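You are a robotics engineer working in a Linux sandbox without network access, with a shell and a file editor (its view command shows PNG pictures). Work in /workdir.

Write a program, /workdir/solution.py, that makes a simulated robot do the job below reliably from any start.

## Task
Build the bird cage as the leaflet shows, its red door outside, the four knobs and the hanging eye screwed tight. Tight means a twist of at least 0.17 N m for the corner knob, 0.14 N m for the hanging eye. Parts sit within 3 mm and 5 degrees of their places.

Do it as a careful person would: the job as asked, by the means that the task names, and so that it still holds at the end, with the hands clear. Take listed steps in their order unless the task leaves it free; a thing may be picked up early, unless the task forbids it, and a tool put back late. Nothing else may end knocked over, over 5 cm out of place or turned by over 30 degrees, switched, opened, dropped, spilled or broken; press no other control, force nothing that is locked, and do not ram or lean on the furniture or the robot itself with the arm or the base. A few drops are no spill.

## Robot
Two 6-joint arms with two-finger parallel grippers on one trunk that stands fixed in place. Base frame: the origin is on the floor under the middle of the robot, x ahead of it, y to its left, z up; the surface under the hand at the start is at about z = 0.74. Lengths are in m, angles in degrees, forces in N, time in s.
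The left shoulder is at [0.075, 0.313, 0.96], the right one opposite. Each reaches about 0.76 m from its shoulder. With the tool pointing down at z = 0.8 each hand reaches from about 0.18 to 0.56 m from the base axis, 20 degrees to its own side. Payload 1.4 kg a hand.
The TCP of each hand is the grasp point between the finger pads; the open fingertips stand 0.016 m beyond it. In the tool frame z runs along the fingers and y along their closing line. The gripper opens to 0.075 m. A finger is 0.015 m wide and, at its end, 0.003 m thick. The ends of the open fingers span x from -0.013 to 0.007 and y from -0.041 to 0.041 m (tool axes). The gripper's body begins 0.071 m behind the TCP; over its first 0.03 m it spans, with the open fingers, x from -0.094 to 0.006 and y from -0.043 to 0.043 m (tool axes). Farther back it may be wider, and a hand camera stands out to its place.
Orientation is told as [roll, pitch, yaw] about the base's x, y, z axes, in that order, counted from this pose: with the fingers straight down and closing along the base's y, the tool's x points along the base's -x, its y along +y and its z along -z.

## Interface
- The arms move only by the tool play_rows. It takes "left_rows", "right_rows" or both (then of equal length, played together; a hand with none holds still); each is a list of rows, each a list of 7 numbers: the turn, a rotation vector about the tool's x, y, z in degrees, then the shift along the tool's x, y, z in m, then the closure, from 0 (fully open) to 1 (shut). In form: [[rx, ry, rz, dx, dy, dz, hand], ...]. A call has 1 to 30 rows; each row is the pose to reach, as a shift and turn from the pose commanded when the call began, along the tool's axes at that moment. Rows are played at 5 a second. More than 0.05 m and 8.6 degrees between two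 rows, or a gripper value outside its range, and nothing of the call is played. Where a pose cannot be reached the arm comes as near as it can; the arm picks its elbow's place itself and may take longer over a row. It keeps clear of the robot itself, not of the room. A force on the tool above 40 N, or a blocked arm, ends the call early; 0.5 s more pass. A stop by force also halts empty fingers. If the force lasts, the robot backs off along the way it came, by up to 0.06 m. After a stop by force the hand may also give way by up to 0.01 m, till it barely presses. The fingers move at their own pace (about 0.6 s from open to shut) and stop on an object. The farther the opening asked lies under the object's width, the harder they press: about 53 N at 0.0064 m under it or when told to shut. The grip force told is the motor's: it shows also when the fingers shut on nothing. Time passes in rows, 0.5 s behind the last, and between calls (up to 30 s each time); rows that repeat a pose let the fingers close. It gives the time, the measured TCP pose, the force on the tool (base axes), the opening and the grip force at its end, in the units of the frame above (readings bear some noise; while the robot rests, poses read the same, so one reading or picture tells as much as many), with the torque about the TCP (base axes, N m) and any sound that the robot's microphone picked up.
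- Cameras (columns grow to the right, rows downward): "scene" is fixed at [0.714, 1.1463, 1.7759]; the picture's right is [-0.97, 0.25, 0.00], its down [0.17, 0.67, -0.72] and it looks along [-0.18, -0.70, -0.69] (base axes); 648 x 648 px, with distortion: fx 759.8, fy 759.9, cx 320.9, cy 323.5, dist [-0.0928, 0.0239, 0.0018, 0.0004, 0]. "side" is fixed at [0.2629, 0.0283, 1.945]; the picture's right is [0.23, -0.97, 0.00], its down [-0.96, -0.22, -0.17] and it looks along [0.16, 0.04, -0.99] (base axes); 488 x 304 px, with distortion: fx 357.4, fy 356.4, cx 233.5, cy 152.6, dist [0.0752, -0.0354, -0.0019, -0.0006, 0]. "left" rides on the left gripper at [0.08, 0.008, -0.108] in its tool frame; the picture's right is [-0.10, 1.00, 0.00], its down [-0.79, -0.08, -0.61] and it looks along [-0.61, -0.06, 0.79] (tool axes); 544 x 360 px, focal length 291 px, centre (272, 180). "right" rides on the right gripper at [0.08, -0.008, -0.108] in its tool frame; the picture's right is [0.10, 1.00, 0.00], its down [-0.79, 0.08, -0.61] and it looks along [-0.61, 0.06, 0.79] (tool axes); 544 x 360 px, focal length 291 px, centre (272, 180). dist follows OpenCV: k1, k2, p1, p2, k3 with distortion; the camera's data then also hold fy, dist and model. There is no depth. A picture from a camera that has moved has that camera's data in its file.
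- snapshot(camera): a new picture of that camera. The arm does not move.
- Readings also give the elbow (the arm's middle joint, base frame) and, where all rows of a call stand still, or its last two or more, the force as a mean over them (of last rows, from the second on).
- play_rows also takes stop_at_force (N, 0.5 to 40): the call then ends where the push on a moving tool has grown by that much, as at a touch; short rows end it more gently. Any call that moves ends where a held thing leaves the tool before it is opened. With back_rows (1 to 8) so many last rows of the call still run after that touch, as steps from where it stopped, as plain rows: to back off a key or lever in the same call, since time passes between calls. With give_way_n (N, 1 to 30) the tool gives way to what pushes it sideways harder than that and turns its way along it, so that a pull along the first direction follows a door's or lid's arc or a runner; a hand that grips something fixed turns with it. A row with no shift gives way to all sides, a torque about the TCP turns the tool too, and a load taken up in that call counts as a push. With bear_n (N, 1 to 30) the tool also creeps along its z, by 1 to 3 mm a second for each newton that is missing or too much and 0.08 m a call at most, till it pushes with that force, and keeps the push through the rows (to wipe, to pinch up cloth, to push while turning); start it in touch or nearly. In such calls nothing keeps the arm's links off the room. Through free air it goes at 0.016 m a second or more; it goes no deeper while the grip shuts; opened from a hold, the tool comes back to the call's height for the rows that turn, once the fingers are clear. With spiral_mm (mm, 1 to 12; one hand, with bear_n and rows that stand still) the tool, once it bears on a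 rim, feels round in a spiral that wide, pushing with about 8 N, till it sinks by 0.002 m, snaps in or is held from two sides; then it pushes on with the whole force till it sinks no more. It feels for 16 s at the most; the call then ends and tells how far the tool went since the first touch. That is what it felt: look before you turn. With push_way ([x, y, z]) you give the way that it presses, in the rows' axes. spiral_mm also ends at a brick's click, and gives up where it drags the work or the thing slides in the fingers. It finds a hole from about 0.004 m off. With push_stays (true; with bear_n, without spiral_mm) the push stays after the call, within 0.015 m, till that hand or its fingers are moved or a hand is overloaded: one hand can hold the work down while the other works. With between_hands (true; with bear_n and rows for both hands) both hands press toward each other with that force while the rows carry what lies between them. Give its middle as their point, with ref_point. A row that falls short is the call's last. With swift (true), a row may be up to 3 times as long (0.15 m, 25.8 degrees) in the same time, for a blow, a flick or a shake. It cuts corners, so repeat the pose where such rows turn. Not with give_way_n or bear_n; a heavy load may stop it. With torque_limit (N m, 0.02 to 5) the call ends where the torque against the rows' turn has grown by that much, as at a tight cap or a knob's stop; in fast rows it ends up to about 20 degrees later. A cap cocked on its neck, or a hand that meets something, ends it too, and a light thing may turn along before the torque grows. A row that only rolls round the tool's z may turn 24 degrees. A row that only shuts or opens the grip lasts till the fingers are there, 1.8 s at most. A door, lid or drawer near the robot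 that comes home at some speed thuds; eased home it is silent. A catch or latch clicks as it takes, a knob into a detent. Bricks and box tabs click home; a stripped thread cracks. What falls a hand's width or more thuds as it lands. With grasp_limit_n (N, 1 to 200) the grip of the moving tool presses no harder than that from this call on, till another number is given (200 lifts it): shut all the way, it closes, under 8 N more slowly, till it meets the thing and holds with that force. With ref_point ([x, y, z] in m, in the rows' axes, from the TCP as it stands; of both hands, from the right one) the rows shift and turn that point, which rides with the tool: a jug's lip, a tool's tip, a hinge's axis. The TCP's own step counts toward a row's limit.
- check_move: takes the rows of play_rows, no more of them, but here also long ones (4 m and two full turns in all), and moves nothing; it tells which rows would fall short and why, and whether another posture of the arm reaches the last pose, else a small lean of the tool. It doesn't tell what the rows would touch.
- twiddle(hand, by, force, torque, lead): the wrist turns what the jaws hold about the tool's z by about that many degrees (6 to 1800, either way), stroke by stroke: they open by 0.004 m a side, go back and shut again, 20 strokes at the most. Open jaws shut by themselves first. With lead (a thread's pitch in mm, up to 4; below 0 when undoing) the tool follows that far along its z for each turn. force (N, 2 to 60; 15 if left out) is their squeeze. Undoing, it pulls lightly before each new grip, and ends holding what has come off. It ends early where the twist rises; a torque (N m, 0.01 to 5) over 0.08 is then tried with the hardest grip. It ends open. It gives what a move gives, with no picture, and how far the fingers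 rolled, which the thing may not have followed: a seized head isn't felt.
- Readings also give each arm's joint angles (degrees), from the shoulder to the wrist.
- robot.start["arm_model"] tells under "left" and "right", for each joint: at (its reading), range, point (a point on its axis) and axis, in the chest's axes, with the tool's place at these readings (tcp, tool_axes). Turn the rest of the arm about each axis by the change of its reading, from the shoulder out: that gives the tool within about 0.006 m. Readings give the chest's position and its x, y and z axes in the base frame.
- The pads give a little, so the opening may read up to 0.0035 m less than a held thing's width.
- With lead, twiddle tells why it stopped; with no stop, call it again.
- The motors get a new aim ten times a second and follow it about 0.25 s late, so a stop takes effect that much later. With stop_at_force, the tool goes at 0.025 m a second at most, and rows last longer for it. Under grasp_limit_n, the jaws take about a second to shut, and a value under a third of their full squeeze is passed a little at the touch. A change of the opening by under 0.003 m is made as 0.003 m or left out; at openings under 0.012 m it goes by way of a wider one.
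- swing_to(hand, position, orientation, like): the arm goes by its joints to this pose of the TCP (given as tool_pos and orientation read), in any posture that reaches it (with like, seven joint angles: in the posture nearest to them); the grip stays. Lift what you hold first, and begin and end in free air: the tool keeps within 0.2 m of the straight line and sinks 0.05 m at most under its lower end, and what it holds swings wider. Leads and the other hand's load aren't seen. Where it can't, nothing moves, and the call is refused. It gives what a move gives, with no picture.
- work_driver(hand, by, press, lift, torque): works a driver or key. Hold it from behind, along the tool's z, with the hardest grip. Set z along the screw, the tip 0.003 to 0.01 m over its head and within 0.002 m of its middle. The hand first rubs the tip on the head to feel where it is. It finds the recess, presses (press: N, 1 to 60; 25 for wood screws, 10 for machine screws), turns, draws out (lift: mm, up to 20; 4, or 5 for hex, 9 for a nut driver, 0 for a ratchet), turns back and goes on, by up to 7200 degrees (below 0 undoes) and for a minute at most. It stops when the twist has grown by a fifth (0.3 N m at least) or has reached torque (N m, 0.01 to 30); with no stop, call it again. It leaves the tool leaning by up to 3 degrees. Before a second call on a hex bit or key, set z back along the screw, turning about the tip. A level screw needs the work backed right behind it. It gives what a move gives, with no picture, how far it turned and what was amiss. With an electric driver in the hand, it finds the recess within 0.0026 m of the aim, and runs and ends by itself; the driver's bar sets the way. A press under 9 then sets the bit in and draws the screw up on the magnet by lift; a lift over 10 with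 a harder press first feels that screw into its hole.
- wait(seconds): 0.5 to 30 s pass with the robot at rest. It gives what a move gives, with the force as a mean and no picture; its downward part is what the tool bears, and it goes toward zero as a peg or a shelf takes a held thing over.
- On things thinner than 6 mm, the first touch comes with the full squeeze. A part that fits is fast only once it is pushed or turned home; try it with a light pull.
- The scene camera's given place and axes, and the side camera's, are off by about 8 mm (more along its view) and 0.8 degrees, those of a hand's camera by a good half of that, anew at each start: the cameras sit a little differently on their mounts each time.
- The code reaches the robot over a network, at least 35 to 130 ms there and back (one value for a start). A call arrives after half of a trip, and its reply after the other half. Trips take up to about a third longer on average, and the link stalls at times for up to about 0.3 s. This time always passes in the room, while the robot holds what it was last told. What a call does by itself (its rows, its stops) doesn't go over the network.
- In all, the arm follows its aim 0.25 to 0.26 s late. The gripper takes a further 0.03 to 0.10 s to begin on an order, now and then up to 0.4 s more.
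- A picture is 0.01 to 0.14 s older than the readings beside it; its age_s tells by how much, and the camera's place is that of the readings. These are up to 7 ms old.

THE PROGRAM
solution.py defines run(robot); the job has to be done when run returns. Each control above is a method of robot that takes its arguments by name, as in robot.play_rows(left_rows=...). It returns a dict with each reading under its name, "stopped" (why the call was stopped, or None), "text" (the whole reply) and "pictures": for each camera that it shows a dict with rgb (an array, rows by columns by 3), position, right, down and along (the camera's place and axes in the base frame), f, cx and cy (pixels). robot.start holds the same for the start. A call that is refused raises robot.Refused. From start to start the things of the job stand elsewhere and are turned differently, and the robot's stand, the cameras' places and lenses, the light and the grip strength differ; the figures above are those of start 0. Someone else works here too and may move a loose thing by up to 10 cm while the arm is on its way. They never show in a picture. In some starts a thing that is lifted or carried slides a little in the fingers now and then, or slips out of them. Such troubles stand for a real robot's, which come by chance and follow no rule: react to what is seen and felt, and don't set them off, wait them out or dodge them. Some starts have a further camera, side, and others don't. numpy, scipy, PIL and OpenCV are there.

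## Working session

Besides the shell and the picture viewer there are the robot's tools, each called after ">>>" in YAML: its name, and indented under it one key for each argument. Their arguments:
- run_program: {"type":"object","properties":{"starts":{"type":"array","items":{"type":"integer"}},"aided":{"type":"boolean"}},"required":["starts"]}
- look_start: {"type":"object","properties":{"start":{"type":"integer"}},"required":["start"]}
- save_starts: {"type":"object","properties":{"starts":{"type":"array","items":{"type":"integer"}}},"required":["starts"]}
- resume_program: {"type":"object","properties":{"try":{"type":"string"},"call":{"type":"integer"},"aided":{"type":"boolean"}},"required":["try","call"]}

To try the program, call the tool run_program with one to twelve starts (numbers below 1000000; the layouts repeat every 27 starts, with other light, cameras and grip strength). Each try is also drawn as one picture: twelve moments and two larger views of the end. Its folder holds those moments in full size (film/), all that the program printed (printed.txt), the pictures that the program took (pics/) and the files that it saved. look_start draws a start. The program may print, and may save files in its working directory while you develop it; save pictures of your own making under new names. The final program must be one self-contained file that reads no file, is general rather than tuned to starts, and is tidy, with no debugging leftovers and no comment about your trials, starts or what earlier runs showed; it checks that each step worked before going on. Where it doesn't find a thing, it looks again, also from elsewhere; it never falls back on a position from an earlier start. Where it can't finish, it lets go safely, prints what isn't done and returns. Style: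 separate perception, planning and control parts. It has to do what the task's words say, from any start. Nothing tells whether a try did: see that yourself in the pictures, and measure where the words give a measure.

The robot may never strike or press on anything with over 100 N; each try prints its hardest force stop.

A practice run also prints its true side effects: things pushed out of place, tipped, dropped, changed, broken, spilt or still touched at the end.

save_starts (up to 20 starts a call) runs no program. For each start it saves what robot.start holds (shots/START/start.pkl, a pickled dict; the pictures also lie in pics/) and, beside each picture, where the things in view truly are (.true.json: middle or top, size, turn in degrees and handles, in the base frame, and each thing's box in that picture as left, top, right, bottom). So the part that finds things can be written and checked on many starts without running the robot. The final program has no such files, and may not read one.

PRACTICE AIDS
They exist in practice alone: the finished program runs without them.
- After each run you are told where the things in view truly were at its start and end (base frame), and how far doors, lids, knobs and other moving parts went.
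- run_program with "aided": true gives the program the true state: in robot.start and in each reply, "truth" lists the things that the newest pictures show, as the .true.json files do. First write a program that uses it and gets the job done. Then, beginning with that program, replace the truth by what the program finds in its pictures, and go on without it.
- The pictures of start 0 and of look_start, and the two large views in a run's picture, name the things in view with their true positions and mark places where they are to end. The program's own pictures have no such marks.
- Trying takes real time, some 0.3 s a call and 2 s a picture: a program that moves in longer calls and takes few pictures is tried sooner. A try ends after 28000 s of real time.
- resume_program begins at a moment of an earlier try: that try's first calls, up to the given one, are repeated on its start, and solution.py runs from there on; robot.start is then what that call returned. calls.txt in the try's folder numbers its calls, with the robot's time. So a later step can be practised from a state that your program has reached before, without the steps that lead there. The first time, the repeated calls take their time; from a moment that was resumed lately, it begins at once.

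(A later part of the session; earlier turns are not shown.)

```bash
cd /workdir; sed -n 330,560p src/h_plan.py; cat src/i_ctrl.py
```

```text
        for i in np.argsort(costs + self.rng.uniform(0, 0.5, len(costs)))[:np.isfinite(costs).sum()]:
            hold = Hold(hand, thing.kind.grasps[i])
            rod = tuple(hold.grasp.centre[:2])
            tries[rod] += 1
            if tries[rod] < 60:
                q, cost = arm.inverse(way @ hold.grasp.tool), costs[i] + sum(self.access(near, hold, site) for near, site in ends)
                if cost < math.inf and space.clearance(arm, q, hold.grasp.opening).min() > 0.01:
                    found.append((cost, hold, arm.body(q, hold.grasp.opening)[0][:, :len(arm.balls)]))
                    tries[rod] += 12
        return found

    def low_poses(self, thing, scatter, opening, slope):
        """Free poses of a tool that an arm can reach, with its fingers low round a thing and their closing line at most so steep."""
        arm, points, space = self.world.tools["left"].arm, apply(thing.pose(), thing.kind.points), self.space([thing])
        palm = arm.balls[arm.link == 6]
        for _ in range(25):
            pitch, yaw, roll = self.rng.uniform(-1, 1, (3, 40000)) * ((1.25,), (math.pi,), (math.pi,))
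            R = turns(2, yaw) @ turns(1, pitch) @ TOOL_DOWN @ turns(2, roll)
            tools = np.tile(np.eye(4), (len(R), 1, 1))
            tools[:, :3, :3], tools[:, :3, 3] = R, points.mean(0) - 0.006 * R[:, :, 2]
            tools = tools[np.abs(R[:, 2, 1]) < slope]
            tools[:, :2, 3] += self.rng.uniform(-scatter, scatter, (len(tools), 2))
            for balls, floor in ((arm.fingers(opening), points[:, 2].min()), (palm, TABLE_Z)):
                tools[:, 2, 3] += np.maximum(floor + 0.003 - lowest(tools, balls), 0)
            tools = tools[tools[:, 2, 3] < points[:, 2].max() + 0.008]
            tools = tools[np.isfinite([self.effort(hand, tool.arm.inverse(tools)) for hand, tool in self.world.tools.items()]).any(0)]
            if len(tools):
                centres = palm[:, :3] @ tools[:, :3, :3].transpose(0, 2, 1) + tools[:, None, :3, 3]
                yield from tools[space.gaps(centres, palm[:, 3], 0.003) > 0.002]

    def rough_grasps(self, thing):
        """Grasps that take a thing as it lies, wherever the pads meet it at two places that face each other."""
        kind, arm, found = thing.kind, self.world.tools["left"].arm, []
        for tool in itertools.islice(self.low_poses(thing, kind.radius / 2, min(2 * kind.radius + 0.01, FULL_OPENING), 0.4), 7000):
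            tool = inv(thing.pose()) @ tool
            points = apply(inv(tool), kind.points)
            x, y, z = points.T
            swept = (x < 0.006) & (x > 0.88 * z - 0.0175) & (z < 0.014)
            bitten = swept & (z < 0.010)
            if bitten.mean() > 0.15 and np.ptp(y[swept]) - 0.002 < np.ptp(y[bitten]) < FULL_OPENING - 0.009:
                width, middle, slope = np.ptp(y[bitten]), (y[bitten].max() + y[bitten].min()) / 2, abs(thing.pose()[2] @ tool[:, 1])
                spots = [points[bitten & (k * (y - middle) > width / 2 - MM) & (k * kind.normals @ tool[:3, 1] > 0.85)] for k in PAIR]
                tool, askew = tool @ pose(middle * EY), cdist(*(spot[:, ::2] for spot in spots)).min(initial=1) / width
                hold = pinch(apply(tool, 0.006 * EZ) / MM, tool[:3, 1], width / MM, force=30, flat=None)
                grasp = Grasp(tool, hold, width + 0.018, 4 * slope + 60 * abs(x.mean()) + 20 * width + 2 * (1 - bitten.mean()))
                fingers = arm.fingers(grasp.opening)
                if askew < 0.25 and (kind.shape.distance(apply(tool, fingers[:, :3])) > fingers[:, 3] + 0.002).all():
                    found.append(grasp)
        return found or kind.grasps

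    def shoves(self, thing):
        """Pushes that the shut fingers can give a thing: the tool's first pose, its shift, and the pose that the thing slides to."""
        kind, fingers, table = thing.kind, self.world.tools["left"].arm.fingers(0.0), self.world.things["table"]
        points, space = apply(thing.pose(), kind.points[::3]), self.space([thing, table])
        for tool in self.low_poses(thing, kind.radius + 0.015, 0.0, 1.0):
            balls = apply(tool, fingers[:, :3])
            gaps = cdist(balls, points) - fingers[:, 3:]
            i, j = np.unravel_index(gaps.argmin(), gaps.shape)
            toward = unit(points[j] - balls[i])
            if 0.003 < gaps[i, j] < 0.008 and toward[2] > -0.85:
                way, length = rot_z(self.rng.uniform(-0.5, 0.5)) @ unit(toward * (1, 1, 0)), self.rng.uniform(0.02, 0.06)
                end = slid(kind, thing.pose(), points[j], length * way)
                if (space.gaps(carried(kind, end)[None, :, :3], kind.balls[:, 3])[0] > 0
                        and (np.abs(apply(inv(table.pose()) @ end, kind.middle)) < table.kind.shape.hi - 0.05)[:2].all()):
                    yield tool, (length + gaps[i, j] / (toward @ way)) * way, end

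    def shove(self, thing):
        """The hold, the shift and the thing's last pose for the push that leaves it easiest to take, also if it goes less far."""
        options, space, start, kind = list(itertools.islice(self.shoves(thing), 1200)), self.space([thing]), thing.pose(), thing.kind
        costs = np.zeros(len(options))
        for share in (0.65, 1) if options else ():
            sites = [Site(nudge(start, share * gap(end, start)), 0.03, "table") for _, _, end in options]
            odds = sum(np.exp(-self.reach(hand, kind.grasps[::len(kind.grasps) // 300 or 1], sites)).sum(0) for hand in HANDS)
            x, y, _ = np.array([apply(site.pose, kind.middle) for site in sites]).T
            costs += 50 * np.maximum(np.hypot(x - 0.06, np.abs(y) - 0.3), 0.45) - np.log1p(odds)
        for i in np.argsort(costs):
            tool, shift, end = options[i]
            grasp = Grasp(inv(start) @ tool, pinch(kind.middle / MM, EY, 0), 0.0, 0.0)
            stops = [Site(shifted(start, share * shift), 0.03, "table") for share in (0, 0.5, 1)]
            for hold in (Hold(hand, grasp) for hand in HANDS):
                if self.reach(hold.hand, [grasp], stops).max() < 3 and all(self.access(space, hold, stop) < math.inf for stop in stops):
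                    log("shove", len(options), round(odds[i], 1), show([(hold, stops[0])]), shift * 1000, mm(gap(end, start)))
                    return hold, shift, end
        raise NoWay(f"no hand gets behind the {thing.name}")

    def hands_apart(self, holds):
        """For each pair of holds a cost for the nearness of the hands; infinite for the same hand or where they meet."""
        arm = self.world.tools["left"].arm
        shapes = [np.vstack([arm.balls[arm.link == 6], arm.fingers(hold.grasp.opening)[::2]]) for hold in holds]
        centres = np.array([apply(hold.grasp.tool, balls[:, :3]) for hold, balls in zip(holds, shapes)])
        radii, left = shapes[0][:, 3], np.array([hold.hand == "left" for hold in holds])
        cost = np.full((len(holds), len(holds)), np.inf)
        for i in np.flatnonzero(left) if not left.all() else ():
            gaps = (cdist(centres[~left].reshape(-1, 3), centres[i]) - radii).min(1).reshape(-1, len(radii)) - radii
            cost[i, ~left] = cost[~left, i] = np.where(gaps.min(1) > 0.005, 3 * np.exp(-gaps.min(1) / 0.008), np.inf)
        return cost

    def resting_sites(self, thing, rests, count=400):
        """Free places on the table where the thing can be set down in one of some resting poses."""
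        kind, table = thing.kind, self.world.things["table"]
        if not rests:
            return []
        space = Space(self.space([thing, table]).placed + (self.reserved if kind is not KINDS["base"] else []))
        places = self.rng.uniform((0.28, -0.55, -math.pi), (0.64, 0.65, math.pi), (4000, 3))
        poses = np.array([flat_pose(*place) @ rests[self.rng.integers(len(rests))] for place in places])
        balls = kind.balls[self.rng.permutation(len(kind.balls))[:60]]
        centres = balls[:, :3] @ poses[:, :3, :3].transpose(0, 2, 1) + poses[:, None, :3, 3]
        inside = (np.abs(apply(inv(table.pose()), centres)) < table.kind.shape.hi - 0.025)[..., :2].all((1, 2))
        centres[..., 2] = np.maximum(centres[..., 2], TABLE_Z + 0.012)
        poses = poses[inside][space.gaps(centres[inside], balls[:, 3] * 0, 0.031) > 0.03][:count]
        if len(kind.balls) > len(balls) and len(poses):
            poses = poses[space.gaps(np.array([apply(T, kind.balls[:, :3]) for T in poses]), kind.balls[:, 3], 0.016) > 0.015]
        return [Site(T, 0.04, "table") for T in poses]

    def leaning(self, thing, site):
        """For a round part that is to stand at a site, a site where it is let go on its rim and topples upright."""
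        if not thing.kind.swings or tilt_of(site.pose) > 0.1:
            return site
        way, lean = rot_z(self.rng.uniform(0, 2 * math.pi)) @ EX, self.rng.choice((0, 12, 20, 20, 26)) * DEG
        rim = site.pose[:3, 3] + thing.kind.shape.half[0, 0] * way
        return site._replace(pose=turned(site.pose, rot(lean * np.cross(EZ, way)), rim), rest=site.pose)

    def in_reach(self, thing, T):
        """Whether a hand gets at a thing at the pose T when the cage stands in its place."""
        site, space = Site(T, 0.04, "table"), Space(self.space([thing, self.world.things["base"]]).placed + self.reserved)
        holds, costs = self.choices(thing.kind.grasps, [site])
        order = np.argsort(costs[:, 0] + self.rng.uniform(0, 2.5, len(holds)))
        return any(self.access(space, holds[i], site) < 1.1 for i in order[:500])

    def air_sites(self, thing, space, count=700):
        """Free places in the air, between the arms, for a handover."""
        kind, sites = thing.kind, []
        upright = Rotation.from_rotvec(self.rng.normal(size=(count // 2, 3)) * 0.3) * Rotation.from_euler(
            "z", self.rng.uniform(0, 2 * math.pi, count // 2))
        for R in np.concatenate([upright.as_matrix(), Rotation.random(count, self.rng).as_matrix()]):
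            middle = self.rng.uniform((0.33, -0.12, 0.88), (0.55, 0.12, 1.15))
            if space.gaps(middle[None, None], np.array([kind.radius]))[0] > 0.03:
                sites.append(Site(pose(middle - R @ kind.middle, R), 0.0, "air"))
        return sites

    def strokes(self, thing, T, yaw=None):
        """The best hold for screwing a part that sits at the pose T, the turn about its axis to begin at, and the turn to make.

        With a yaw, the stroke begins there or half a turn from there, and may be short."""
        space, options, step = self.space([thing]), [], 10 * DEG
        angles = (yaw or 0.0) - np.arange(36) * step
        sites = [Site(T @ pose(R=rot_z(angle)), 0.0, "seat") for angle in angles]
        grasps = [Grasp(shifted(grasp.tool, 0.002 * EZ), grasp.hold, grasp.opening, 0.0) for grasp in thing.kind.grasps
                  if grasp.hold is thing.kind.pinches[0] and grasp.tool[2, 2] < -0.2 and grasp.tool[:3, 1] @ grasp.across > 0
                  and grasp.opening == grasp.width + grasp.hold[5][0]]
        choices = list(itertools.product(range(36), thing.kind.swings) if yaw is None else itertools.product((0, 18), range(20, 91, 10)))
        for hand in HANDS:
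            arm = self.world.tools[hand].arm
            for grasp, costs in zip(grasps, self.reach(hand, grasps, sites)):
                near = np.flatnonzero(costs < 2)
                if len(near):
                    gaps = space.clearance(arm, arm.inverse(np.array([sites[k].pose @ grasp.tool for k in near])), grasp.opening)
                    costs[near] += np.where(gaps > 0.0015, np.exp(-gaps / 0.002), np.inf)
                for first, count in choices:
                    worst = costs[(first + np.arange(count // 10 + 1)) % 36].max()
                    if worst < 2:
                        options.append((worst + 200 / count + grasp.tool[2, 2], Hold(hand, grasp), angles[first], count * DEG))
        if not options:
            raise Trouble(f"no hand can turn the {thing.name}")
        return min(options, key=lambda option: option[0])[1:]

    def views(self, hand, target, distances, space, count=1500, wanted=80):
        """Joint angles, the nearest first, at which a hand's camera has a free sight of a point."""
        tool, mount = self.world.tools[hand], self.world.cameras[hand].local
        heading, dip, roll, distance = self.rng.uniform((-2.6, 0.15, -1.0, distances[0]), (2.6, 1.5, 1.0, distances[1]), (count, 4)).T
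        R = turns(2, heading - math.pi / 2) @ turns(0, -math.pi / 2 - dip) @ turns(2, roll)
        cameras = np.tile(np.eye(4), (count, 1, 1))
        cameras[:, :3, :3], cameras[:, :3, 3] = R @ rot_x(-15 * DEG), target - R[:, :, 2] * distance[:, None]
        q = tool.arm.inverse(cameras @ inv(mount))
        cost = self.effort(hand, q) * 0.3 + np.nan_to_num(travel(q, tool.joints()))
        order, free = np.argsort(cost)[:np.isfinite(cost).sum()], []
        for first in range(0, len(order), 100):
            part = order[first:first + 100]
            free += list(part[space.clearance(tool.arm, q[part], tool.opening, self.load(hand)) > 0.02])
            if len(free) > wanted:
                break
        return q[free], cameras[free]


def soft_least(first, second):
    """For each pair of a row from one table and a row from another, about the least sum of their costs in one column."""
    odds = np.exp(-3 * first).astype(np.float32) @ np.exp(-3 * second).astype(np.float32).T
    with np.errstate(divide="ignore"):
        return np.maximum(-np.log(odds).astype(float) / 3 + 1, 0)


def joined(ends, samples, free_share):
    """Grows a tree of free legs from each of two ends toward the samples; gives the way by which the trees meet, or None."""
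    trees = [[[end]] for end in ends]

    def grow(tree, target):
        branch = min(tree, key=lambda branch: travel(branch[-1], target))
        share = free_share(branch[-1], target)
        if share:
            tree.append(branch + [branch[-1] + share * (target - branch[-1])])
        return share

    for sample, side in itertools.product(samples, (0, 1)):
        if grow(trees[side], sample) and grow(trees[1 - side], trees[side][-1][-1]) == 1:
            return np.array(trees[0][-1] + trees[1][-1][-2::-1])
    return None


def straightened(way, free_share):
    """Cuts the corners of a way where that is free."""
    nodes = np.vstack([np.linspace(a, b, 3, endpoint=False) for a, b in zip(way, way[1:])] + [way[-1:]])
    costs, sound = travel(nodes[:, None], nodes) + 0.04, {(k, k + 1) for k in range(len(nodes))}
    while True:
        chosen = shortest(costs, 0, len(nodes) - 1)
        leg = next((leg for leg in zip(chosen, chosen[1:]) if leg not in sound), None)
        if leg is None:
            return nodes[chosen]
        if free_share(*nodes[list(leg)]) == 1:
            sound.add(leg)
        else:
            costs[leg] = np.inf


def shortest(costs, start, end):
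    """The nodes on the cheapest way through a table of costs, or None."""
    distances, before = csgraph.dijkstra(np.where(np.isfinite(costs), costs, 0), indices=start, return_predecessors=True)
    way = [end]
    while np.isfinite(distances[end]) and way[0] != start:
        way.insert(0, before[way[0]])
    return way if np.isfinite(distances[end]) else None


# ---------------------------------------------------------------------------- control

FRICTION_LAG = np.array([0.22, 0.5, 0.4, 0.25, 0.33, 0.28]) * DEG


def eased(count):
    """Shares of a way for so many rows, starting and ending slowly."""
    share = np.arange(1, count + 1) / count
    return share * share * (3 - 2 * share)


def ramped(count):
    """Shares of a way for so many rows, even but for the first and the last."""
    steps = np.minimum(np.minimum(np.arange(count), np.arange(count)[::-1]) + 1, 2.5)
    return np.cumsum(steps) / steps.sum()


def paced(start, end, pace):
    """Poses for rows along a straight line, at about pace metres a row."""
    step = gap(end, start)
    length = max(np.linalg.norm(step[:3]), 0.3 * np.linalg.norm(step[3:]))
    return np.array([nudge(start, step * share) for share in eased(int(1.5 * length / pace) + 3)])


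def strides(poses):
    """The shifts and the angles from each pose to the next."""
    steps = np.array([gap(U, T) for T, U in zip(poses, poses[1:])])
    return np.linalg.norm(steps[:, :3], axis=1), np.linalg.norm(steps[:, 3:], axis=1)


def resampled(start, rows, times):
    """Rows at broken numbers, counted from a start."""
    return np.column_stack([np.interp(times, np.arange(len(column)), column) for column in np.vstack([start, rows]).T])


class Rig:
    """Drives the robot's arms to true joint angles, and keeps the world's tools up to date."""

    def __init__(self, robot, world):
        self.robot, self.world = robot, world
        self.nominal = {hand: Kinematics(hand) for hand in HANDS}
        self.aim, self.anchored, self.heading = {}, {}, {hand: np.zeros(6) for hand in HANDS}
        self.closure = {hand: max(1 - robot.start[f"{hand}_opening"] / FULL_OPENING, 0.0) for hand in HANDS}
        self.asked = {hand: FULL_OPENING for hand in HANDS}
        self.note(robot.start)

    def note(self, reply, ways=None):
        self.reply = {name: value for name, value in reply.items() if name != "pictures"}
        for hand, tool in self.world.tools.items():
            R = Rotation.from_euler("xyz", reply[f"{hand}_orientation"], degrees=True).as_matrix() @ TOOL_DOWN
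            reading = self.nominal[hand].inverse(pose(reply[f"{hand}_tool_pos"], R))
            if np.isnan(reading).any():
                reading = np.delete(reply[f"{hand}_joint angles"], 2) * DEG
            tool.read(reading, reply[f"{hand}_opening"], (ways or {}).get(hand, ()))

    def snapshot(self, camera):
        return self.world.take(camera, self.robot.snapshot(camera=camera)["pictures"][camera])

    def rest(self):
        self.note(self.robot.wait(seconds=0.5))

    def anchor(self, hand):
        """Makes the pose that is commanded a known one: that at which the hand stands."""
        self.aim[hand], self.anchored[hand] = self.world.tools[hand].reading, True
        T = self.nominal[hand].forward(self.aim[hand])
        angles = Rotation.from_matrix(T[:3, :3] @ TOOL_DOWN).as_euler("xyz", degrees=True)
        try:
            self.note(self.robot.swing_to(hand=hand, position=T[:3, 3].tolist(), orientation=angles.tolist()))
        except self.robot.Refused:
            pass

    def send(self, aims, ways=None, **options):
        """Plays one call of rows through joint readings, given by hand; tells why it was stopped, if it was."""
        for hand, q in aims.items():
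            steps = inv(self.nominal[hand].forward(self.aim[hand])) @ self.nominal[hand].forward(np.array(q))
            options[f"{hand}_rows"] = [[*(rotvec(step[:3, :3]) / DEG).tolist(), *step[:3, 3].tolist(), float(self.closure[hand])]
                                       for step in steps]
        try:
            reply = self.robot.play_rows(**options)
        except self.robot.Refused as refusal:
            self.anchored |= {hand: False for hand in aims}
            return str(refusal)
        self.note(reply, ways)
        stopped = reply["stopped"]
        for hand, q in aims.items():
            reading = self.world.tools[hand].reading
            self.aim[hand] = reading if reply["stopped"] else q[-1]
            if any(name.startswith(f"{hand} hand out of reach") for name in reply):
                self.anchored[hand] = False
                if travel(reading, self.aim[hand]) > 0.02:
                    self.anchor(hand)
                    stopped = "it would meet the robot"
        return stopped

    def lead(self, hand, q, trim):
        """For rows of true joint angles, what the joints are to read and the aims that lead them there against their friction."""
        tool = self.world.tools[hand]
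        headings, lashes = [self.heading[hand]], [tool.lash]
        for step in np.diff(np.vstack([tool.joints(), q]), axis=0):
            headings.append(np.clip(headings[-1] + step / (0.2 * DEG), -1, 1))
            lashes.append(np.clip(lashes[-1] + step / (0.3 * DEG), -1, 1))
        readings, self.heading[hand] = tool.readings_at(q, np.array(lashes[1:])), headings[-1]
        return readings, np.clip(readings + FRICTION_LAG * headings[1:] + trim, LIMITS[:, 0] + 0.2 * DEG, LIMITS[:, 1] - 0.2 * DEG)

    def cuts(self, hand, aims):
        """Into how many rows each step from one aim to the next has to be cut."""
        shifts, angles = strides(self.nominal[hand].forward(np.vstack([self.aim[hand], aims])))
        return np.ceil(np.maximum(shifts / 0.046, angles / (8.2 * DEG)) + 1e-6)

    def follow(self, rows, trim=0.0, pause=0, **options):
        """Goes through rows of true joint angles, given by hand, after some rows of pause; tells why it was stopped, if it was."""
        if np.isnan(list(rows.values())).any():
            raise Trouble(f"the {' or '.join(rows)} arm cannot reach")
        led = {hand: self.lead(hand, q, trim) for hand, q in rows.items()}
        cuts = np.max([self.cuts(hand, aims) for hand, (_, aims) in led.items()], 0)
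        times = np.concatenate([np.zeros(pause)] + [k + np.arange(1, count + 1) / count for k, count in enumerate(cuts)])
        led = {hand: (resampled(self.world.tools[hand].reading, ways, times), resampled(self.aim[hand], aims, times))
               for hand, (ways, aims) in led.items()}
        for first in range(0, len(times), 30):
            ways, aims = ({hand: pair[k][first:first + 30] for hand, pair in led.items()} for k in (0, 1))
            stopped = self.send(aims, ways, **options)
            if stopped:
                self.heading |= {hand: np.zeros(6) for hand in rows}
                return stopped
        return None

    def rows(self, hand, corners, pace):
        """Joint angles for rows along straight legs in joint space, at about pace metres a row."""
        arm, rows = self.world.tools[hand].arm, []
        for a, b in zip(corners, corners[1:]):
            shifts, angles = strides(arm.forward(np.linspace(a, b, 9)))
            length = max(8 * shifts.max(), 0.3 * 8 * angles.max(), 0.35 * np.abs(b - a).max())
            rows.append(a + (b - a) * eased(int(1.5 * length / pace) + 3)[:, None])
        return np.vstack(rows + [corners[-1:]])

    def line(self, hand, start, end, pace):
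        """Joint angles for rows along a straight line of the tool."""
        return self.world.tools[hand].arm.inverse(paced(start, end, pace))

    def bear(self, holds, start, end, pace):
        """Moves a thing that both hands hold from one pose to another."""
        way = paced(start, end, pace)
        stopped = self.follow({hand: self.world.tools[hand].arm.inverse(way @ grasp.tool) for hand, grasp in holds})
        if stopped:
            raise Trouble(f"the arms were stopped: {stopped}")

    def move(self, hand, q, trim=0.0):
        stopped = self.follow({hand: q}, trim)
        if stopped:
            raise Trouble(f"the {hand} arm was stopped: {stopped}")

    def travel(self, hand, corners):
        """Goes along a path through free air."""
        tool = self.world.tools[hand]
        if not self.anchored[hand] or np.abs(self.aim[hand] - tool.reading).max() > 2 * DEG and not self.world.held(hand):
            log("ANCHOR", hand, (self.aim[hand] - tool.reading) / DEG)
            self.anchor(hand)
        self.move(hand, self.rows(hand, corners, 0.036))

    def glide(self, hand, end, pace=0.012, trim=0.0):
        """Moves the tool straight to a pose."""
        self.move(hand, self.line(hand, self.world.tools[hand].pose(), end, pace), trim)

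    def swoop(self, hand, top, hover, end, trim):
        """Comes straight from one pose through a second to a third, each joint moving, so that its lag repeats."""
        arm = self.world.tools[hand].arm
        q, stroke = self.line(hand, top, end, 0.006), arm.inverse(hover) - arm.inverse(top)
        way = np.where(stroke > -0.3 * DEG, 1, -1)
        share = np.linalg.norm(arm.forward(q)[:, :3, 3] - top[:3, 3], axis=1) / np.linalg.norm(gap(hover, top)[:3])
        q -= np.outer(np.maximum(1 - share / 0.8, 0), way * np.maximum(2.2 * FRICTION_LAG + 0.2 * DEG - way * stroke, 0))
        back = self.line(hand, self.world.tools[hand].pose(), arm.forward(q[0]), 0.014)
        self.move(hand, np.vstack([back, q[:1], q]), trim)

    def miss(self, hand, T, most=0.01):
        """By how much the joints fall short of those for the pose T, as far as that amounts to a given distance."""
        tool = self.world.tools[hand]
        return (tool.arm.inverse(T) - tool.joints()) * most / max(most, np.linalg.norm(gap(T, tool.pose())[:3]))

    def sag(self, hand):
        """By how much more than their friction accounts for the joints trail their aims."""
        return self.aim[hand] - self.world.tools[hand].reading - FRICTION_LAG * self.heading[hand]

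    def stroke(self, hand, opening, force, poses, trim, **options):
        """Opens or shuts the fingers and then takes the tool through poses; tells why it was stopped, if it was."""
        self.closure[hand] = max(1 - opening / FULL_OPENING, 0.0)
        return self.follow({hand: self.world.tools[hand].arm.inverse(np.array(poses))}, trim, 2, grasp_limit_n=force, **options)

    def open(self, hand, opening):
        self.closure[hand], self.asked[hand] = float(np.clip(1 - opening / FULL_OPENING, 0, 1)), opening
        if abs(self.world.tools[hand].opening - opening) > 0.001:
            self.send({hand: [self.aim[hand]] * 2}, grasp_limit_n=200)

    def shut(self, hand, force):
        """Shuts the fingers, and gives the opening at which they stop."""
        self.closure[hand] = 1.0
        self.send({hand: [self.aim[hand]] * 3}, grasp_limit_n=200 if force > 50 else force)
        return self.world.tools[hand].opening
```

```bash
cd /workdir; cat src/e_kit.py
```

```text
# ---------------------------------------------------------------------------- geometry: the kit

PAIR = (-1, 1)
QUADRANTS = tuple(itertools.product(PAIR, PAIR))


def base_shape():
    shape = Shape().box((-115, 115), (-85, 85), (2.5, 15), WOOD, bevel=2.5).box((-105, 105), (-75, 75), (0, 2.5), WOOD, edges=False)
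    for k in PAIR:
        shape.box((-89.7, 89.7), (60 * k, 80.2 * k), (15, 23.4), WOOD, bevel=1.5)
        shape.box((89.7 * k, 110 * k), (-59.7, 59.7), (15, 23.4), WOOD, bevel=1.5)
    for k, j in QUADRANTS:
        shape.tube((100 * k, 70 * j, 15), (100 * k, 70 * j, 196), 2.1, BRASS, rims=False)
    return shape


def tray_shape():
    shape = Shape().box((-85.8, 85.8), (-55.8, 55.8), (0, 4.5), GREEN)
    for k in PAIR:
        shape.box((-89, 89), (55.8 * k, 59 * k), (0, 16.4), GREEN).box((85.8 * k, 89 * k), (-55.8, 55.8), (0, 16.4), GREEN)
        shape.tube((28 * k, 22 * k, 4.5), (28 * k, 22 * k, 26), 9.7, GREEN, 6.6)
        shape.tube((60 * k, -31 * k, 4.5), (60 * k, -31 * k, 11.1), 20.1, GREEN, 16.9)
    return shape


def cup_shape():
    return Shape().tube((0, 0, 0), (0, 0, 30), 16, YELLOW, 13.7).tube((0, 0, 0), (0, 0, 2), 13.7, YELLOW, edges=False)


def perch_shape():
    return Shape().tube((0, 0, 0), (0, 0, 73), 5, CANE).tube((-30, 0, 73), (30, 0, 73), 6, CANE)


def post_shape():
    shape = Shape().box((-6.5, 6.5), (-6.5, 6.5), (0, 160), DARK)
    for k, j in QUADRANTS:
        shape.box((3.3 * k, 10 * k), (3.3 * j, 10 * j), (0, 160), DARK, bevel=1.5)
    return shape


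def bar_places(count):
    return (np.arange(count) - (count - 1) / 2) * 12.06


def panel_shape(half, bars, gateway=0.0):
    shape, inner = Shape(), half - 8.3
    for k in PAIR:
        shape.box((inner * k, half * k), (-3, 3), (0, 151.4), WOOD)
    for z in ((0, 11.3), (74.5, 79.7), (138, 151.4)):
        shape.box((-inner, inner), (-3, 3), z, WOOD)
    for x in bar_places(bars):
        shape.tube((x, 0, 79.7 if abs(x) < gateway else 11.3), (x, 0, 138), 1.3, CANE, rims=False, edges=False)
    return shape


def doorway_shape():
    shape = panel_shape(93, 13, 30).box((-27.2, 27.2), (-11.3, -3), (1, 11.2), WOOD)
    for k in PAIR:
        shape.box((22.3 * k, 30.7 * k), (-3, 3), (11.3, 74.5), WOOD)
        shape.box((27.2 * k, 32 * k), (-8.9, -3), (1, 61), WOOD).box((22 * k, 32 * k), (-11.3, -8.9), (1, 61), WOOD)
    return shape


def door_shape():
    shape = Shape().box((-19, 19), (-2.1, 2.1), (0, 8.2), RED).box((-19, 19), (-2.1, 2.1), (50, 66), RED)
    for k in PAIR:
        shape.box((19 * k, 26 * k), (-2.1, 2.1), (0, 66), RED)
    for x in (-9.5, 0, 9.5):
        shape.tube((x, 0, 8.2), (x, 0, 50), 1.3, CANE, rims=False)
    return shape.box((-6.8, 6.8), (-22, -2.1), (52, 65), RED)


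def roof_shape():
    shape = Shape().box((-51.3, 51.3), (-7.5, 7.5), (36.6, 53), WOOD).tube((0, 0, 53), (0, 0, 63), 2.1, BRASS, rims=False)
    for k in PAIR:
        shape.box((-115, 115), (58 * k, 85 * k), (0, 7.3), WOOD).box((88 * k, 115 * k), (-58, 58), (0, 7.3), WOOD)
        for share in np.linspace(-1, 1, 13):
            shape.tube((81 * share, 60 * k, 7), (48 * share, 6 * k, 38), 1.4, CANE, rims=False, edges=False)
        for share in np.linspace(-1, 1, 8):
            shape.tube((90 * k, 48 * share, 7), (50 * k, 5 * share, 38), 1.4, CANE, rims=False, edges=False)
    for k, j in QUADRANTS:
        shape.tube((100 * k, 70 * j, 7.3), (100 * k, 70 * j, 7.35), 3.1, HOLE)
    return shape


def knob_shape():
    shape = Shape().tube((0, 0, 0), (0, 0, 15.2), 12, DARK).tube((0, 0, 15.2), (0, 0, 17.7), 9, DARK, edges=False)
    return shape.tube((0, 0, 17.7), (0, 0, 24), 4.5, DARK, edges=False).ball((0, 0, 24.5), 5.6, DARK)


def eye_shape():
    shape = Shape().tube((0, 0, 0), (0, 0, 9.5), 10, BRASS).tube((0, 0, 9.5), (0, 0, 12.5), 6.5, BRASS, edges=False)
    angles = np.arange(17) * math.pi / 8
    ring = np.stack([14.3 * np.sin(angles), 0 * angles, 28.3 + 14.3 * np.cos(angles)], 1)
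    for a, b in zip(ring, ring[1:]):
        shape.tube(a, b, 2.1, BRASS, rims=False)
    return shape


def rack_shape():
    """The rack, seen from the long panel's slot."""
    shape = Shape().box((-290.6, 30), (-110.3, 185.8), (0, 8), PINE)
    for (x, half), (k, j) in itertools.product(((0, 93), (-60, 93), (-120, 63), (-180, 63)), QUADRANTS):
        shape.box((x + 3.7 * j, x + 10.5 * j), ((half - 9.5) * k, (half + 2) * k), (8, 48), PINE)
    for x in (-120, -200):
        shape.tube((x, 148, 8), (x, 148, 24.3), 12.2, PINE, 6.4)
    for y in (85, 28.3, -28.3, -85):
        shape.tube((-250, y, 8), (-250, y, 48), 2, BRASS, edges=False)
    for k, j in QUADRANTS:
        shape.box((2.9 * j - 20, 9.7 * j - 20), (146.2 + 16.5 * k, 146.2 + 28 * k), (8, 32), PINE)
    return shape


def table_shape():
    return Shape().box((-350, 350), (-600, 600), (-25, 0), TABLE)


def leaflet_shape():
    return Shape().box((0, 306), (-211, 211), (-1, 0), PAPER, rot_y(-60 * DEG))


def pinch(centre, across, width, cost=0.0, force=53, gaps=(30, 12), flat=True, depths=(0, 5, 10)):
    """A place to hold a part (mm): where the pads meet it, their closing line, the gaps to come in with, how far beyond the TCP."""
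    return np.array(centre, float) * MM, unit(across), width * MM, cost, force, np.array(gaps) * MM, flat, np.array(depths) * MM


def around(count):
    return [(math.cos(a), math.sin(a), 0) for a in np.arange(count) * math.pi / count]


def panel_pinches(half, bars):
    rails = [pinch((x, 0, 144), EY, 6, abs(x) / 60, gaps=(24, 14)) for x in np.linspace(12 - half, half - 12, 7)]
    stiles = [pinch(((half - 5) * k, 0, z), EY, 6, 1.5, gaps=(24, 14)) for k in PAIR for z in (130, 77)]
    span = 3 if bars % 2 else 4
    return rails + stiles + [pinch((0, 0, z), EX, 12.06 * (span - 1) + 2.6, 2.0, 30, (5,), False) for z in (122, 104)]


class Grasp:
    """The tool's pose in a part's frame, with the pinch that it makes."""

    def __init__(self, tool, hold, opening, cost):
        self.tool, self.opening, self.cost = tool, min(opening, FULL_OPENING), cost
        self.centre, self.across, self.width, _, self.force, _, self.flat, *_ = self.hold = hold

    def fills(self, opening):
        """Whether the part is between fingers that are shut to this opening."""
        return max(self.width - 0.0045, self.width / 4) < opening < self.width + 0.003


Hold = collections.namedtuple("Hold", "hand grasp")


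class Kind:
    """A sort of part: its shape, its symmetry, the ways it can lie, the ways to hold it and the strokes to screw it by."""

    def __init__(self, shape, folds=1, ups=(EZ,), stands=0, pinches=(), swings=()):
        self.shape, self.pinches, self.swings = shape.done(), pinches, swings
        self.twins = [pose(R=rot_z(2 * math.pi * k / folds)) for k in range(folds)]
        self.middle = (shape.lo + shape.hi) / 2
        self.radius = np.linalg.norm(shape.hi - shape.lo) / 2
        self.points, self.normals, self.materials, self.area = shape.skin(1500, np.random.default_rng(0))
        self.rests = [self.resting(align(up, EZ)) for up in ups]
        self.stands = self.rests[:stands]

    def resting(self, R):
        """The pose in which the part, turned by R, lies on the plane z = 0 with its middle over the origin."""
        return pose(-(R @ self.middle) * (1, 1, 0) - (self.points @ R[2]).min() * EZ, R)

    def balls(self):
        return self.shape.cover(min(0.015, self.radius / 2.5))

    def grasps(self):
        """Every pinch from every side from which the hand gets at it without touching the part."""
        hand, found = Kinematics("left"), []
        for hold in self.pinches:
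            centre, across, width, cost, _, gaps, _, depths = hold
            palm = hand.balls[hand.link == 6]
            balls = np.vstack([hand.fingers(width + gaps[-1]), hand.fingers(width + 0.004), palm + (0, 0, 0, 0.004),
                               palm * (1, -1, 1, 1) + (0, 0, 0, 0.004)])
            for angle, flip, depth in itertools.product(np.arange(24) * 15 * DEG, PAIR, depths):
                tool = pose(centre, align(EY, across * flip) @ rot_y(angle)) @ pose(-depth * EZ)
                if (self.shape.distance(apply(tool, balls[:, :3])) > balls[:, 3]).all():
                    found += [Grasp(tool, hold, width + slack, cost + 30 * abs(depth - 0.003) + 25 * (gaps[0] - slack))
                              for slack in gaps]
        return found

    def nearest_twin(self, T, other):
        """Of the poses that look the same as T, the one that is turned least from another."""
        return max((T @ twin for twin in self.twins), key=lambda U: np.trace(U[:3, :3].T @ other[:3, :3]))


FLAT = (EY, -EY)
KINDS = {
    "table": Kind(table_shape()),
    "leaflet": Kind(leaflet_shape()),
    "rack": Kind(rack_shape()),
    "base": Kind(base_shape(), 2, stands=1, pinches=[
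        pinch((100 * k, 70 * j, z), across, 4.2, flat=False, gaps=(26,), depths=(2,))
        for k, j in QUADRANTS for z in (70, 110, 150) for across in around(8)]),
    "tray": Kind(tray_shape(), 2, stands=1, pinches=[
        pinch((28 * k, 22 * k, 19), across, 19.4, flat=False, gaps=(22,), depths=(0, 4, 7))
        for k in PAIR for across in around(12)]),
    "cup": Kind(cup_shape(), 24, (EZ, EX), 1, [pinch((0, 0, 21), across, 32, 0, 18, (26, 12), False)
                                                   for across in around(12)]),
    "perch": Kind(perch_shape(), 2, (EZ, *FLAT), pinches=[
        pinch((0, 0, 73), EY, 12, gaps=(24, 12)), pinch((0, 0, 73), EX, 60, 0.3, gaps=(15,))] + [
        pinch((0, 0, 52), across, 10, 0.6, flat=False, gaps=(24, 12)) for across in around(6)]),
    "post": Kind(post_shape(), 4, (EZ, EX), pinches=[
        pinch((0, 0, z), across, 20, abs(z - 125) / 100, gaps=(26, 14)) for z in (80, 105, 125, 145) for across in (EX, EY)] + [
        pinch((0, 0, z), (1, k, 0), 28.3, 0.5 + abs(z - 125) / 100, flat=False, gaps=(22, 12)) for z in (80, 105, 125, 145) for k in PAIR]),
    "short": Kind(panel_shape(63, 8), 2, (EZ, EY), pinches=panel_pinches(63, 8)),
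    "long": Kind(panel_shape(93, 13), 2, (EZ, EY), pinches=panel_pinches(93, 13)),
    "doorway": Kind(doorway_shape(), 1, (EZ, EY, (0, -1, 0.1)), pinches=panel_pinches(93, 13)),
    "door": Kind(door_shape(), 1, ((0, math.sin(69 * DEG), math.cos(69 * DEG)), *FLAT), 1, [
        pinch((0, -14, 59), EX, 14, gaps=(22, 12))] + [pinch((0, 0, z), EX, 52, 0.4, 35, (20, 12)) for z in (14, 33, 56)] + [
        pinch((x, 0, z), EY, 4, 0.8, gaps=(20,)) for x, z in ((0, 5), (-21, 33), (21, 33), (-18, 58), (18, 58))]),
    "roof": Kind(roof_shape(), 2, stands=1, pinches=[pinch((x, 0, 47), EY, 15, abs(x) / 60, gaps=(20,)) for x in (-24, 0, 24)] + [
        pinch((0, 0, 60.5), across, 4.8, 2.0, flat=False, gaps=(20,)) for across in around(6)]),
    "knob": Kind(knob_shape(), 24, (EZ, EX), 2, [
        pinch((0, 0, 9), across, 23.6, flat=False, gaps=(22, 13, 7), depths=(7, 10.5)) for across in around(12)], range(30, 151, 10)),
    "eye": Kind(eye_shape(), 2, (EZ, (0, 1, -0.2)), 2, [
        pinch((0, 0, 28.3), EY, 4.2, gaps=(42, 22), depths=(0,)),
        pinch((0, 0, 28.3), EX, 32.8, 1.5, flat=False, gaps=(22, 12), depths=(0, 5))] + [
        pinch((0, 0, 5), across, 20, 0.3, flat=False, gaps=(22, 13, 7), depths=(7, 10.5)) for across in around(12)], (90,)),
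}


def slot(x, y, z, yaw=0):
    return flat_pose(x * MM, y * MM, yaw * DEG, z * MM)


# Where the rack keeps its parts.
SLOTS = {"long": slot(0, 0, 8, -90), "doorway": slot(-60, 0, 8, -90), "short 1": slot(-180, 0, 8, -90), "short 2": slot(-120, 0, 8, -90),
         "perch 1": slot(-200, 148, 8, -90), "perch 2": slot(-120, 148, 8, -90), "post 1": slot(-250, -85, 8),
         "post 2": slot(-250, -28.3, 8), "post 3": slot(-250, 28.3, 8), "post 4": slot(-250, 85, 8)}
TABLE_FROM_RACK = slot(5, -265, 0)
SHELF = [slot(-150, 0, 51, yaw) @ pose(R=rot_x(-90 * DEG)) @ pose(-0.075 * EZ) for yaw in (0, 180)]
FULL_RACK = Kind(functools.reduce(lambda shape, name: shape.include(KINDS[name.split()[0]].shape, SLOTS[name]), SLOTS, rack_shape()))
# Where the parts belong: in the base's frame, with the doorway on its -y side; the door in the doorway's frame.
SEATS = {"tray": [slot(0, 0, 15)], "cup": [slot(60 * k, -31 * k, 19) for k in PAIR],
         "perch": [slot(28 * k, 22 * k, 19, 90) for k in PAIR], "post": [slot(100 * k, 70 * j, 15) for k, j in QUADRANTS],
         "short": [slot(100 * k, 0, 23, 90) for k in PAIR], "long": [slot(0, 70, 23)], "doorway": [slot(0, -70, 23)],
         "door": [slot(0, -5.9, 11.2)], "roof": [slot(0, 0, 175)], "eye": [slot(0, 0, 228)],
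         "knob": [slot(100 * k, 70 * j, 182.3) for k, j in QUADRANTS]}
# A part's way into its seat: the heights above it where its guide and its thread begin, the side that it comes from, and how far
# over its guide it is clear of the cage.
HEADROOM = 0.03
Way = collections.namedtuple("Way", "mouth thread aside headroom", defaults=(0.0, np.zeros(3), HEADROOM))
WAYS = {"tray": Way(0.0084), "cup": Way(0.0071), "perch": Way(0.022), "post": Way(0.181), "door": Way(0.0498, aside=-0.015 * EY),
        "roof": Way(0.021), "knob": Way(0.0137, 0.0065), "eye": Way(0.010, 0.006),
        **dict.fromkeys(("short", "long", "doorway"), Way(0.152, headroom=0.045))}
TWISTS, SCREW_GRIPS, PITCH = {"knob": 0.17, "eye": 0.14}, {"knob": 28, "eye": 22}, 0.001
CAGE, CAGE_YAW = Shape().box((-115, 115), (-85, 85), (0, 215), WOOD).done(), -110 * DEG
# The table's block with the walls behind it, in the table's frame; the robot's stand; all that may stand on the table.
SURROUNDS = (Shape().box((-350, 350), (-600, 600), (-700, -25), TABLE).box((350, 450), (-900, 900), (-700, 900), TABLE)
             .box((-900, 450), (-700, -600), (-700, 900), TABLE).done())
STAND = (Shape().box((-130, 160), (-460, 460), (0, 860), BLACK).tube((-50, 0, 0), (-50, 0, 1900), 50, BLACK)
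         .tube((60, 300, 0), (60, 300, 895), 58, BLACK).tube((60, -300, 0), (60, -300, 895), 58, BLACK).done())
UNSEEN = Shape().box((240, 1000), (-900, 900), (0, 945), TABLE).box((700, 1000), (-900, 900), (0, 1030), TABLE).done()
```

```bash
cd /workdir/dev; cat t3.py t4.py t2.py harness.py ed.py; grep -n "def sweep" -A22 ../src/d_see.py
```

```text
from env import *
import re
def rep(tag,w,pics,thing,axis,lo=-.035,hi=.035):
    s=np.arange(lo,hi,.0005); t=time.time(); p=w.world.profile(pics,thing,axis,s); here=p[np.abs(s)<.002].max(); far=np.where(np.abs(s)>.003,p,0); k=far.argmax()
    return f"{tag} {thing.name} here {here:.2f} (n{w.world.counts[1][np.abs(s).argmin()]:.0f}) far {far[k]:.2f} at {s[k]*1e3:.1f}", here, far[k]
if __name__=='__main__':
  for run in sys.argv[1:]:
    d=glob.glob(f'/workdir/runs/{run}')[0]; L=open(d+'/log.txt').read().split('\n'); out=[]
    for l in L:
        if 'CHECKPOINT over' in l:
            n=int(l[1:].split(']')[0]); w=upgrade(undump(f'{d}/ck/{n}.pkl')); pic=replay(w,run,n); th=w.world.held(pic.name)
            for a in ([(th,EZ)]+[(w.things['base'],x) for x in (EX,EY)]):
                s,h,f=rep(n,w,[pic],*a)
                if f>max(.15,h): print(run,s,flush=True)
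from t3 import *
for run in sys.argv[1:]:
    d=glob.glob(f'/workdir/runs/{run}')[0]; L=open(d+'/log.txt').read().split('\n'); o=[]
    for i,l in enumerate(L):
        if re.search(r'CHECKPOINT (post|short|long|doorway|cup|perch|tray|roof|door)',l) and '  left [' in L[i-1]:
            n=int(l[1:].split(']')[0]); w=upgrade(undump(f'{d}/ck/{n}.pkl')); th=w.things[' '.join(l.split()[2:]).rsplit(' ',5)[0]] if len(l.split())>7 else w.things[' '.join(l.split()[2:-2])]
            ns=[int(x.split()[1]) for x in L[:i] if x.startswith('    see')]; ns=sorted(set(ns))[-4:]
            pics={}
            for k in ns[::-1]:
                p=replay(w,run,k); pics.setdefault(p.name,p)
            s,h,f=rep(n,w,list(pics.values()),th,EZ,-.002,.03); o.append(('**' if f>h else '')+s.replace('here ','').replace('far ',''))
    print(run,' | '.join(o))
from fake import *
import re
for k in sys.argv[1:]:
    w=load(int(k)); w.__class__=Fake; OUT.clear(); d=w.things['door']; P=w.planner; P.surveyed=True; t0=time.time()
    for t in w.things.values():
        if t.kind.pinches and t is not d: t.known=t.stands=False
    spot=w.choose_spot(); P.reserved=[(CAGE,spot)]; b=w.things['base']; b.reset(w.world.room,spot,ON_TABLE); b.known=True
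    for kind in ('post','short','long','doorway'):
        for t,s in zip(w.world.all(kind),SEATS[kind]): t.reset(b,s,ON_TABLE); t.known=True
    w.persist(w.build_in,d,tries=8)
    print(k,f'{time.time()-t0:.0f}s',re.sub(r'\[-?\d+,-?\d+,-?\d+\]','',';'.join(OUT)))
"""dev harness: logs calls and pictures, checkpoints the worker's state"""
import resource,inspect,pickle,time,os,io,cv2,numpy as np,traceback
import cage
from cage import *
np.set_printoptions(precision=2,suppress=True,linewidth=220)
class Pk(pickle.Pickler):
    def persistent_id(s,o):
        if isinstance(o,Kind): return [k for k,v in KINDS.items() if v is o][0]
        if isinstance(o,Bot): return 'robot'
class Un(pickle.Unpickler):
    def persistent_load(s,k): return s.robot if k=='robot' else KINDS[k]
def dump(o,f):
    with open(f,'wb') as h: Pk(h).dump(o)
def undump(f,robot=None):
    u=Un(open(f,'rb')); u.robot=robot; return u.load()
def overlay(w,pic,k=1,only=None,cam=None):
    th=w.known(); im=(255*(pic.rgb/255.)**.8).astype('uint8'); im[pic.sight<50]=im[pic.sight<50]*(.85,.85,1)
    im=cv2.resize(im,None,fx=k,fy=k,interpolation=cv2.INTER_CUBIC)
    idx=[i for i,t in enumerate(th) if only is None or t.name in only]
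    if idx:
      M=Marks(pic,[(t.kind.shape,inv(pic.place)@w.apparent(pic,t).pose()) for t in th],idx)
      if len(M.pixel):
        M.search(3,2); ok=(M.fits/(1+M.offsets**2)**2).max(1)
        for p,n,o in zip(M.pixel,M.normal,ok):
          q=(p+.5)*k-.5; t=n[::-1]*(1,-1)*k*.6
          cv2.line(im,tuple(((q-t)*16).astype(int)),tuple(((q+t)*16).astype(int)),(0,255,255) if o>.2 else (255,0,255),1,cv2.LINE_AA,4)
    return im
class Bot:
    def __init__(s,robot,n=0): s.r=robot; s.start=robot.start; s.Refused=robot.Refused; s.n=n; s.f=open('trace.txt','w'); s.clock=0; s.t0=time.time(); s.truth=robot.start.get('truth')
    def __getattr__(s,name):
        def call(**k):
            s.n+=1
            try: r=getattr(s.r,name)(**k)
            except s.Refused as e: log('REFUSED',name,str(e)[:300]); raise
            s.last=r; s.clock=r.get('clock',s.clock); s.truth=r.get('truth') or s.truth
            moved(s,r)
            if r.get('stopped'): log('STOPPED',r['stopped'][:200])
            for key in r:
                if 'reach' in key or 'sound' in key or 'heard' in key: log('NOTE',key,str(r[key])[:200])
            s.f.write(f"#{s.n} {name} { {a:(len(b) if 'rows' in a else b) for a,b in k.items()} }\n{r.get('text','') if name!='snapshot' else ''}\n"); s.f.flush()
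            return r
        return call
RAW=False; BOT=None; LOG=None
def log(*a):
    print(f'[{BOT.n}]',*a,file=LOG,flush=True)
def mm(g): return '['+' '.join(f'{v:.1f}' for v in g[:3]*1e3)+' | '+' '.join(f'{v:.1f}' for v in g[3:]/DEG)+']'
def begin(robot,n=0,states=False):
    global BOT,LOG
    BOT=Bot(robot,n); LOG=open('log.txt','w'); os.makedirs('ov',exist_ok=True); os.makedirs('ck',exist_ok=True); cage.log=log; cage.mm=mm; cage.checkpoint=checkpoint; cage.lag=lag; cage.show=show; cage.tru=tru
    old=World.observe
    def observe(self,picture,only=None):
        if states:
            dump((self,dict(rgb=picture.rgb,f=picture.f,centre=picture.centre,name=picture.name,sight=picture.sight.astype('f2')),only),f'ov/{BOT.n:04d}.pkl')
        r=old(self,picture,only)
        cv2.imwrite(f'ov/{BOT.n:04d}_{picture.name}.jpg',overlay(self,picture)[...,::-1],[1,92])
        if RAW: cv2.imwrite(f'ov/{BOT.n:04d}_{picture.name}.png',picture.rgb[...,::-1])
        print(f'    see {BOT.n} {picture.name}',' '.join(f"{t.name.replace(' ','')}:{v:.2f}" for t,v in r.items()),file=LOG,flush=True)
        return r
    World.observe=observe
    def init(self,*a):
        Exception.__init__(self,*a); import inspect
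        w=next((f.frame.f_locals['self'] for f in inspect.stack(0) if isinstance(f.frame.f_locals.get('self'),Worker)),None)
        if w: dump(w,f'ck/T{BOT.n}.pkl')
    Trouble.__init__=init
    return BOT
def checkpoint(w,tag=''):
def restore(robot,run,n,**k):
    b=begin(robot,n,**k); return upgrade(undump(f'/workdir/runs/{run}/ck/{n}.pkl',b))
def upgrade(w):
    if not hasattr(w.world,'guises'): w.world.guises={h:Frame(w.world.belief,w.world.room,np.eye(4),ON_TABLE) for h in HANDS}
    for t in w.things.values(): [vars(t).setdefault(*a) for a in (('misses',0),('stands',False),('source',t.pose()))]
    vars(w).setdefault('done',[]); vars(w).setdefault('engaged',{h for h in HANDS if w.world.held(h)})
    vars(w.planner).setdefault('tried',collections.defaultdict(list))
    if not hasattr(w.planner,'reserved'): w.planner.reserved=[]
    if not hasattr(w.rig,'anchored'): w.rig.anchored={h:False for h in HANDS}
    return w
def show(legs):
    if not legs: return 'NONE'
    o=[]
    for h,s in legs:
        T=s.pose@h.grasp.tool; o.append(f"{h.hand[0]}{(h.grasp.centre*1e3).round().astype(int).tolist()}p{math.degrees(math.acos(-T[2,2])):.0f}>{s.kind}".replace(' ',''))
    return ' '.join(o)

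def lag(hand,aims,reading,headings,tool,held):
    with open('lag.pkl','ab') as f: pickle.dump(dict(n=BOT.n,hand=hand,aims=aims,reading=reading,heading=headings[-1],weight=tool.arm.weight(tool.joints()),held=held and held.name,com=held and apply(held.local,held.kind.middle),q=tool.joints()),f)
NAMES={'cage base':'base','cage floor insert':'tray','short cage panel':'short','long cage panel':'long','doorway cage panel':'doorway','corner post':'post','perch':'perch','seed cup':'cup','cage roof':'roof','cage door':'door'}
TRUE={}
def tru(w,thing):
    """estimate and truth of a thing's middle in the base's frame (mm), with tilt and yaw"""
    t=BOT.truth
    if not t: return ''
    t=t['things'] if isinstance(t,dict) else t
    for o in t:
        if NAMES.get(o['name'])=='base': TRUE['base']=o
    b=TRUE.get('base'); kind=thing.name.split()[0]
    c=[o for o in t if NAMES.get(o['name'])==kind]
    if not b or not c: return 'TRUTH?'
    o=min(c,key=lambda o:np.linalg.norm(o['centre']-thing.middle()))
    B=w.things['base'].pose(); yb=b['yaw']*DEG; yb+=round(wrap(yaw_of(B)-yb)/math.pi)*math.pi
    rel=rot_z(-yb)@(np.array(o['centre'])-b['centre'])+(0,0,.098)
    L=inv(B)@thing.pose(); est=apply(L,thing.kind.middle)
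    per=2*math.pi/len(thing.kind.twins)
    return f"ERR {np.round((est-rel)*1e3,1)} tilt e{tilt_of(L)/DEG:.1f} t{o['tilt']} yaw e{wrap(yaw_of(L),math.pi/2)/DEG:.1f} t{wrap(o['yaw']*DEG-yb,math.pi/2)/DEG:.0f} true {np.round(rel*1e3,1)}"

SEEN={}
def moved(b,r):
    """logs things that the truth shows at a new place"""
    t=r.get('truth')
    if not t: return
    t=t['things'] if isinstance(t,dict) else t
    w=next((f.frame.f_locals['self'] for f in inspect.stack(0) if isinstance(f.frame.f_locals.get('self'),Worker)),None)
    held=[x.name.split()[0] for x in w.world.known() if isinstance(x.parent,Tool)] if w else []
    if any(f.function=='place_base' for f in inspect.stack(0)): return
    for o in t:
        k=NAMES.get(o['name']); c=np.array(o['centre'])
        if not k or k in held: continue
        old=SEEN.setdefault(k,[]); d=min((np.linalg.norm(c-p) for p in old),default=0)
        if d>.0025 and w and w.planner.surveyed:
            e=min((np.linalg.norm(c-x.middle()) for x in w.world.all(k) if x.known),default=9)
            if e>.012 or k=='base': log('MOVED',k,c*1000,o['yaw'],o['tilt'],'from estimate',round(e*1000))
        if d>.0025 or not old: old.append(c)
def sub(f,a,b):
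    f='/workdir/src/'+f.replace('.py','')+'.py'; s=open(f).read(); assert s.count(a)==1,(f,a,s.count(a)); open(f,'w').write(s.replace(a,b))
def between(f,a,b,new):
    """replaces from a up to (not including) b"""
    f='/workdir/src/'+f.replace('.py','')+'.py'; s=open(f).read(); assert s.count(a)==1,(f,a,s.count(a)); i=s.index(a); j=s.index(b,i+len(a)) if b else len(s); open(f,'w').write(s[:i]+new+s[j:])
278:    def sweep(self, way, shifts, rng):
279-        """For each of some shifts of their body along a way, how many of the marks that would show it find an edge, and of how many."""
280-        rates = self.slopes(slice(None), np.zeros(3))[:, :3] @ way * self.point[:, 2] / self.picture.f
281-        rows = rng.permutation(np.flatnonzero(np.abs(rates) > 0.3))[:200]
282-        if not len(rows):
283-            return np.zeros((2, len(shifts)))
284-        self.keep(np.tile(rows, len(shifts)))
285-        self.point += np.outer(np.repeat(shifts, len(rows)), way)
286-        self.pixel = self.picture.project(self.point)
287-        self.search(2, 2)
288-        found = (self.fits / (1 + (self.offsets / 1.4) ** 2) ** 2).max(1)
289-        due = self.due(slice(None)) * self.picture.shows(self.pixel, self.point[:, 2])
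290-        return np.array([found * due, due * np.maximum(due, 0.5)]).reshape(2, len(shifts), -1).sum(2)
291-
292-    def due(self, rows):
293-        """How surely each mark's edge shows in a picture."""
294-        sides = self.sides[rows]
295-        return np.where(sides[:, 0] == sides[:, 1], 0.25, np.where((sides == UNKNOWN).any(1), 0.5, 1.0))
296-
297-
298-Evidence = collections.namedtuple("Evidence", "move sharpness pull support count")
299-
300-
```

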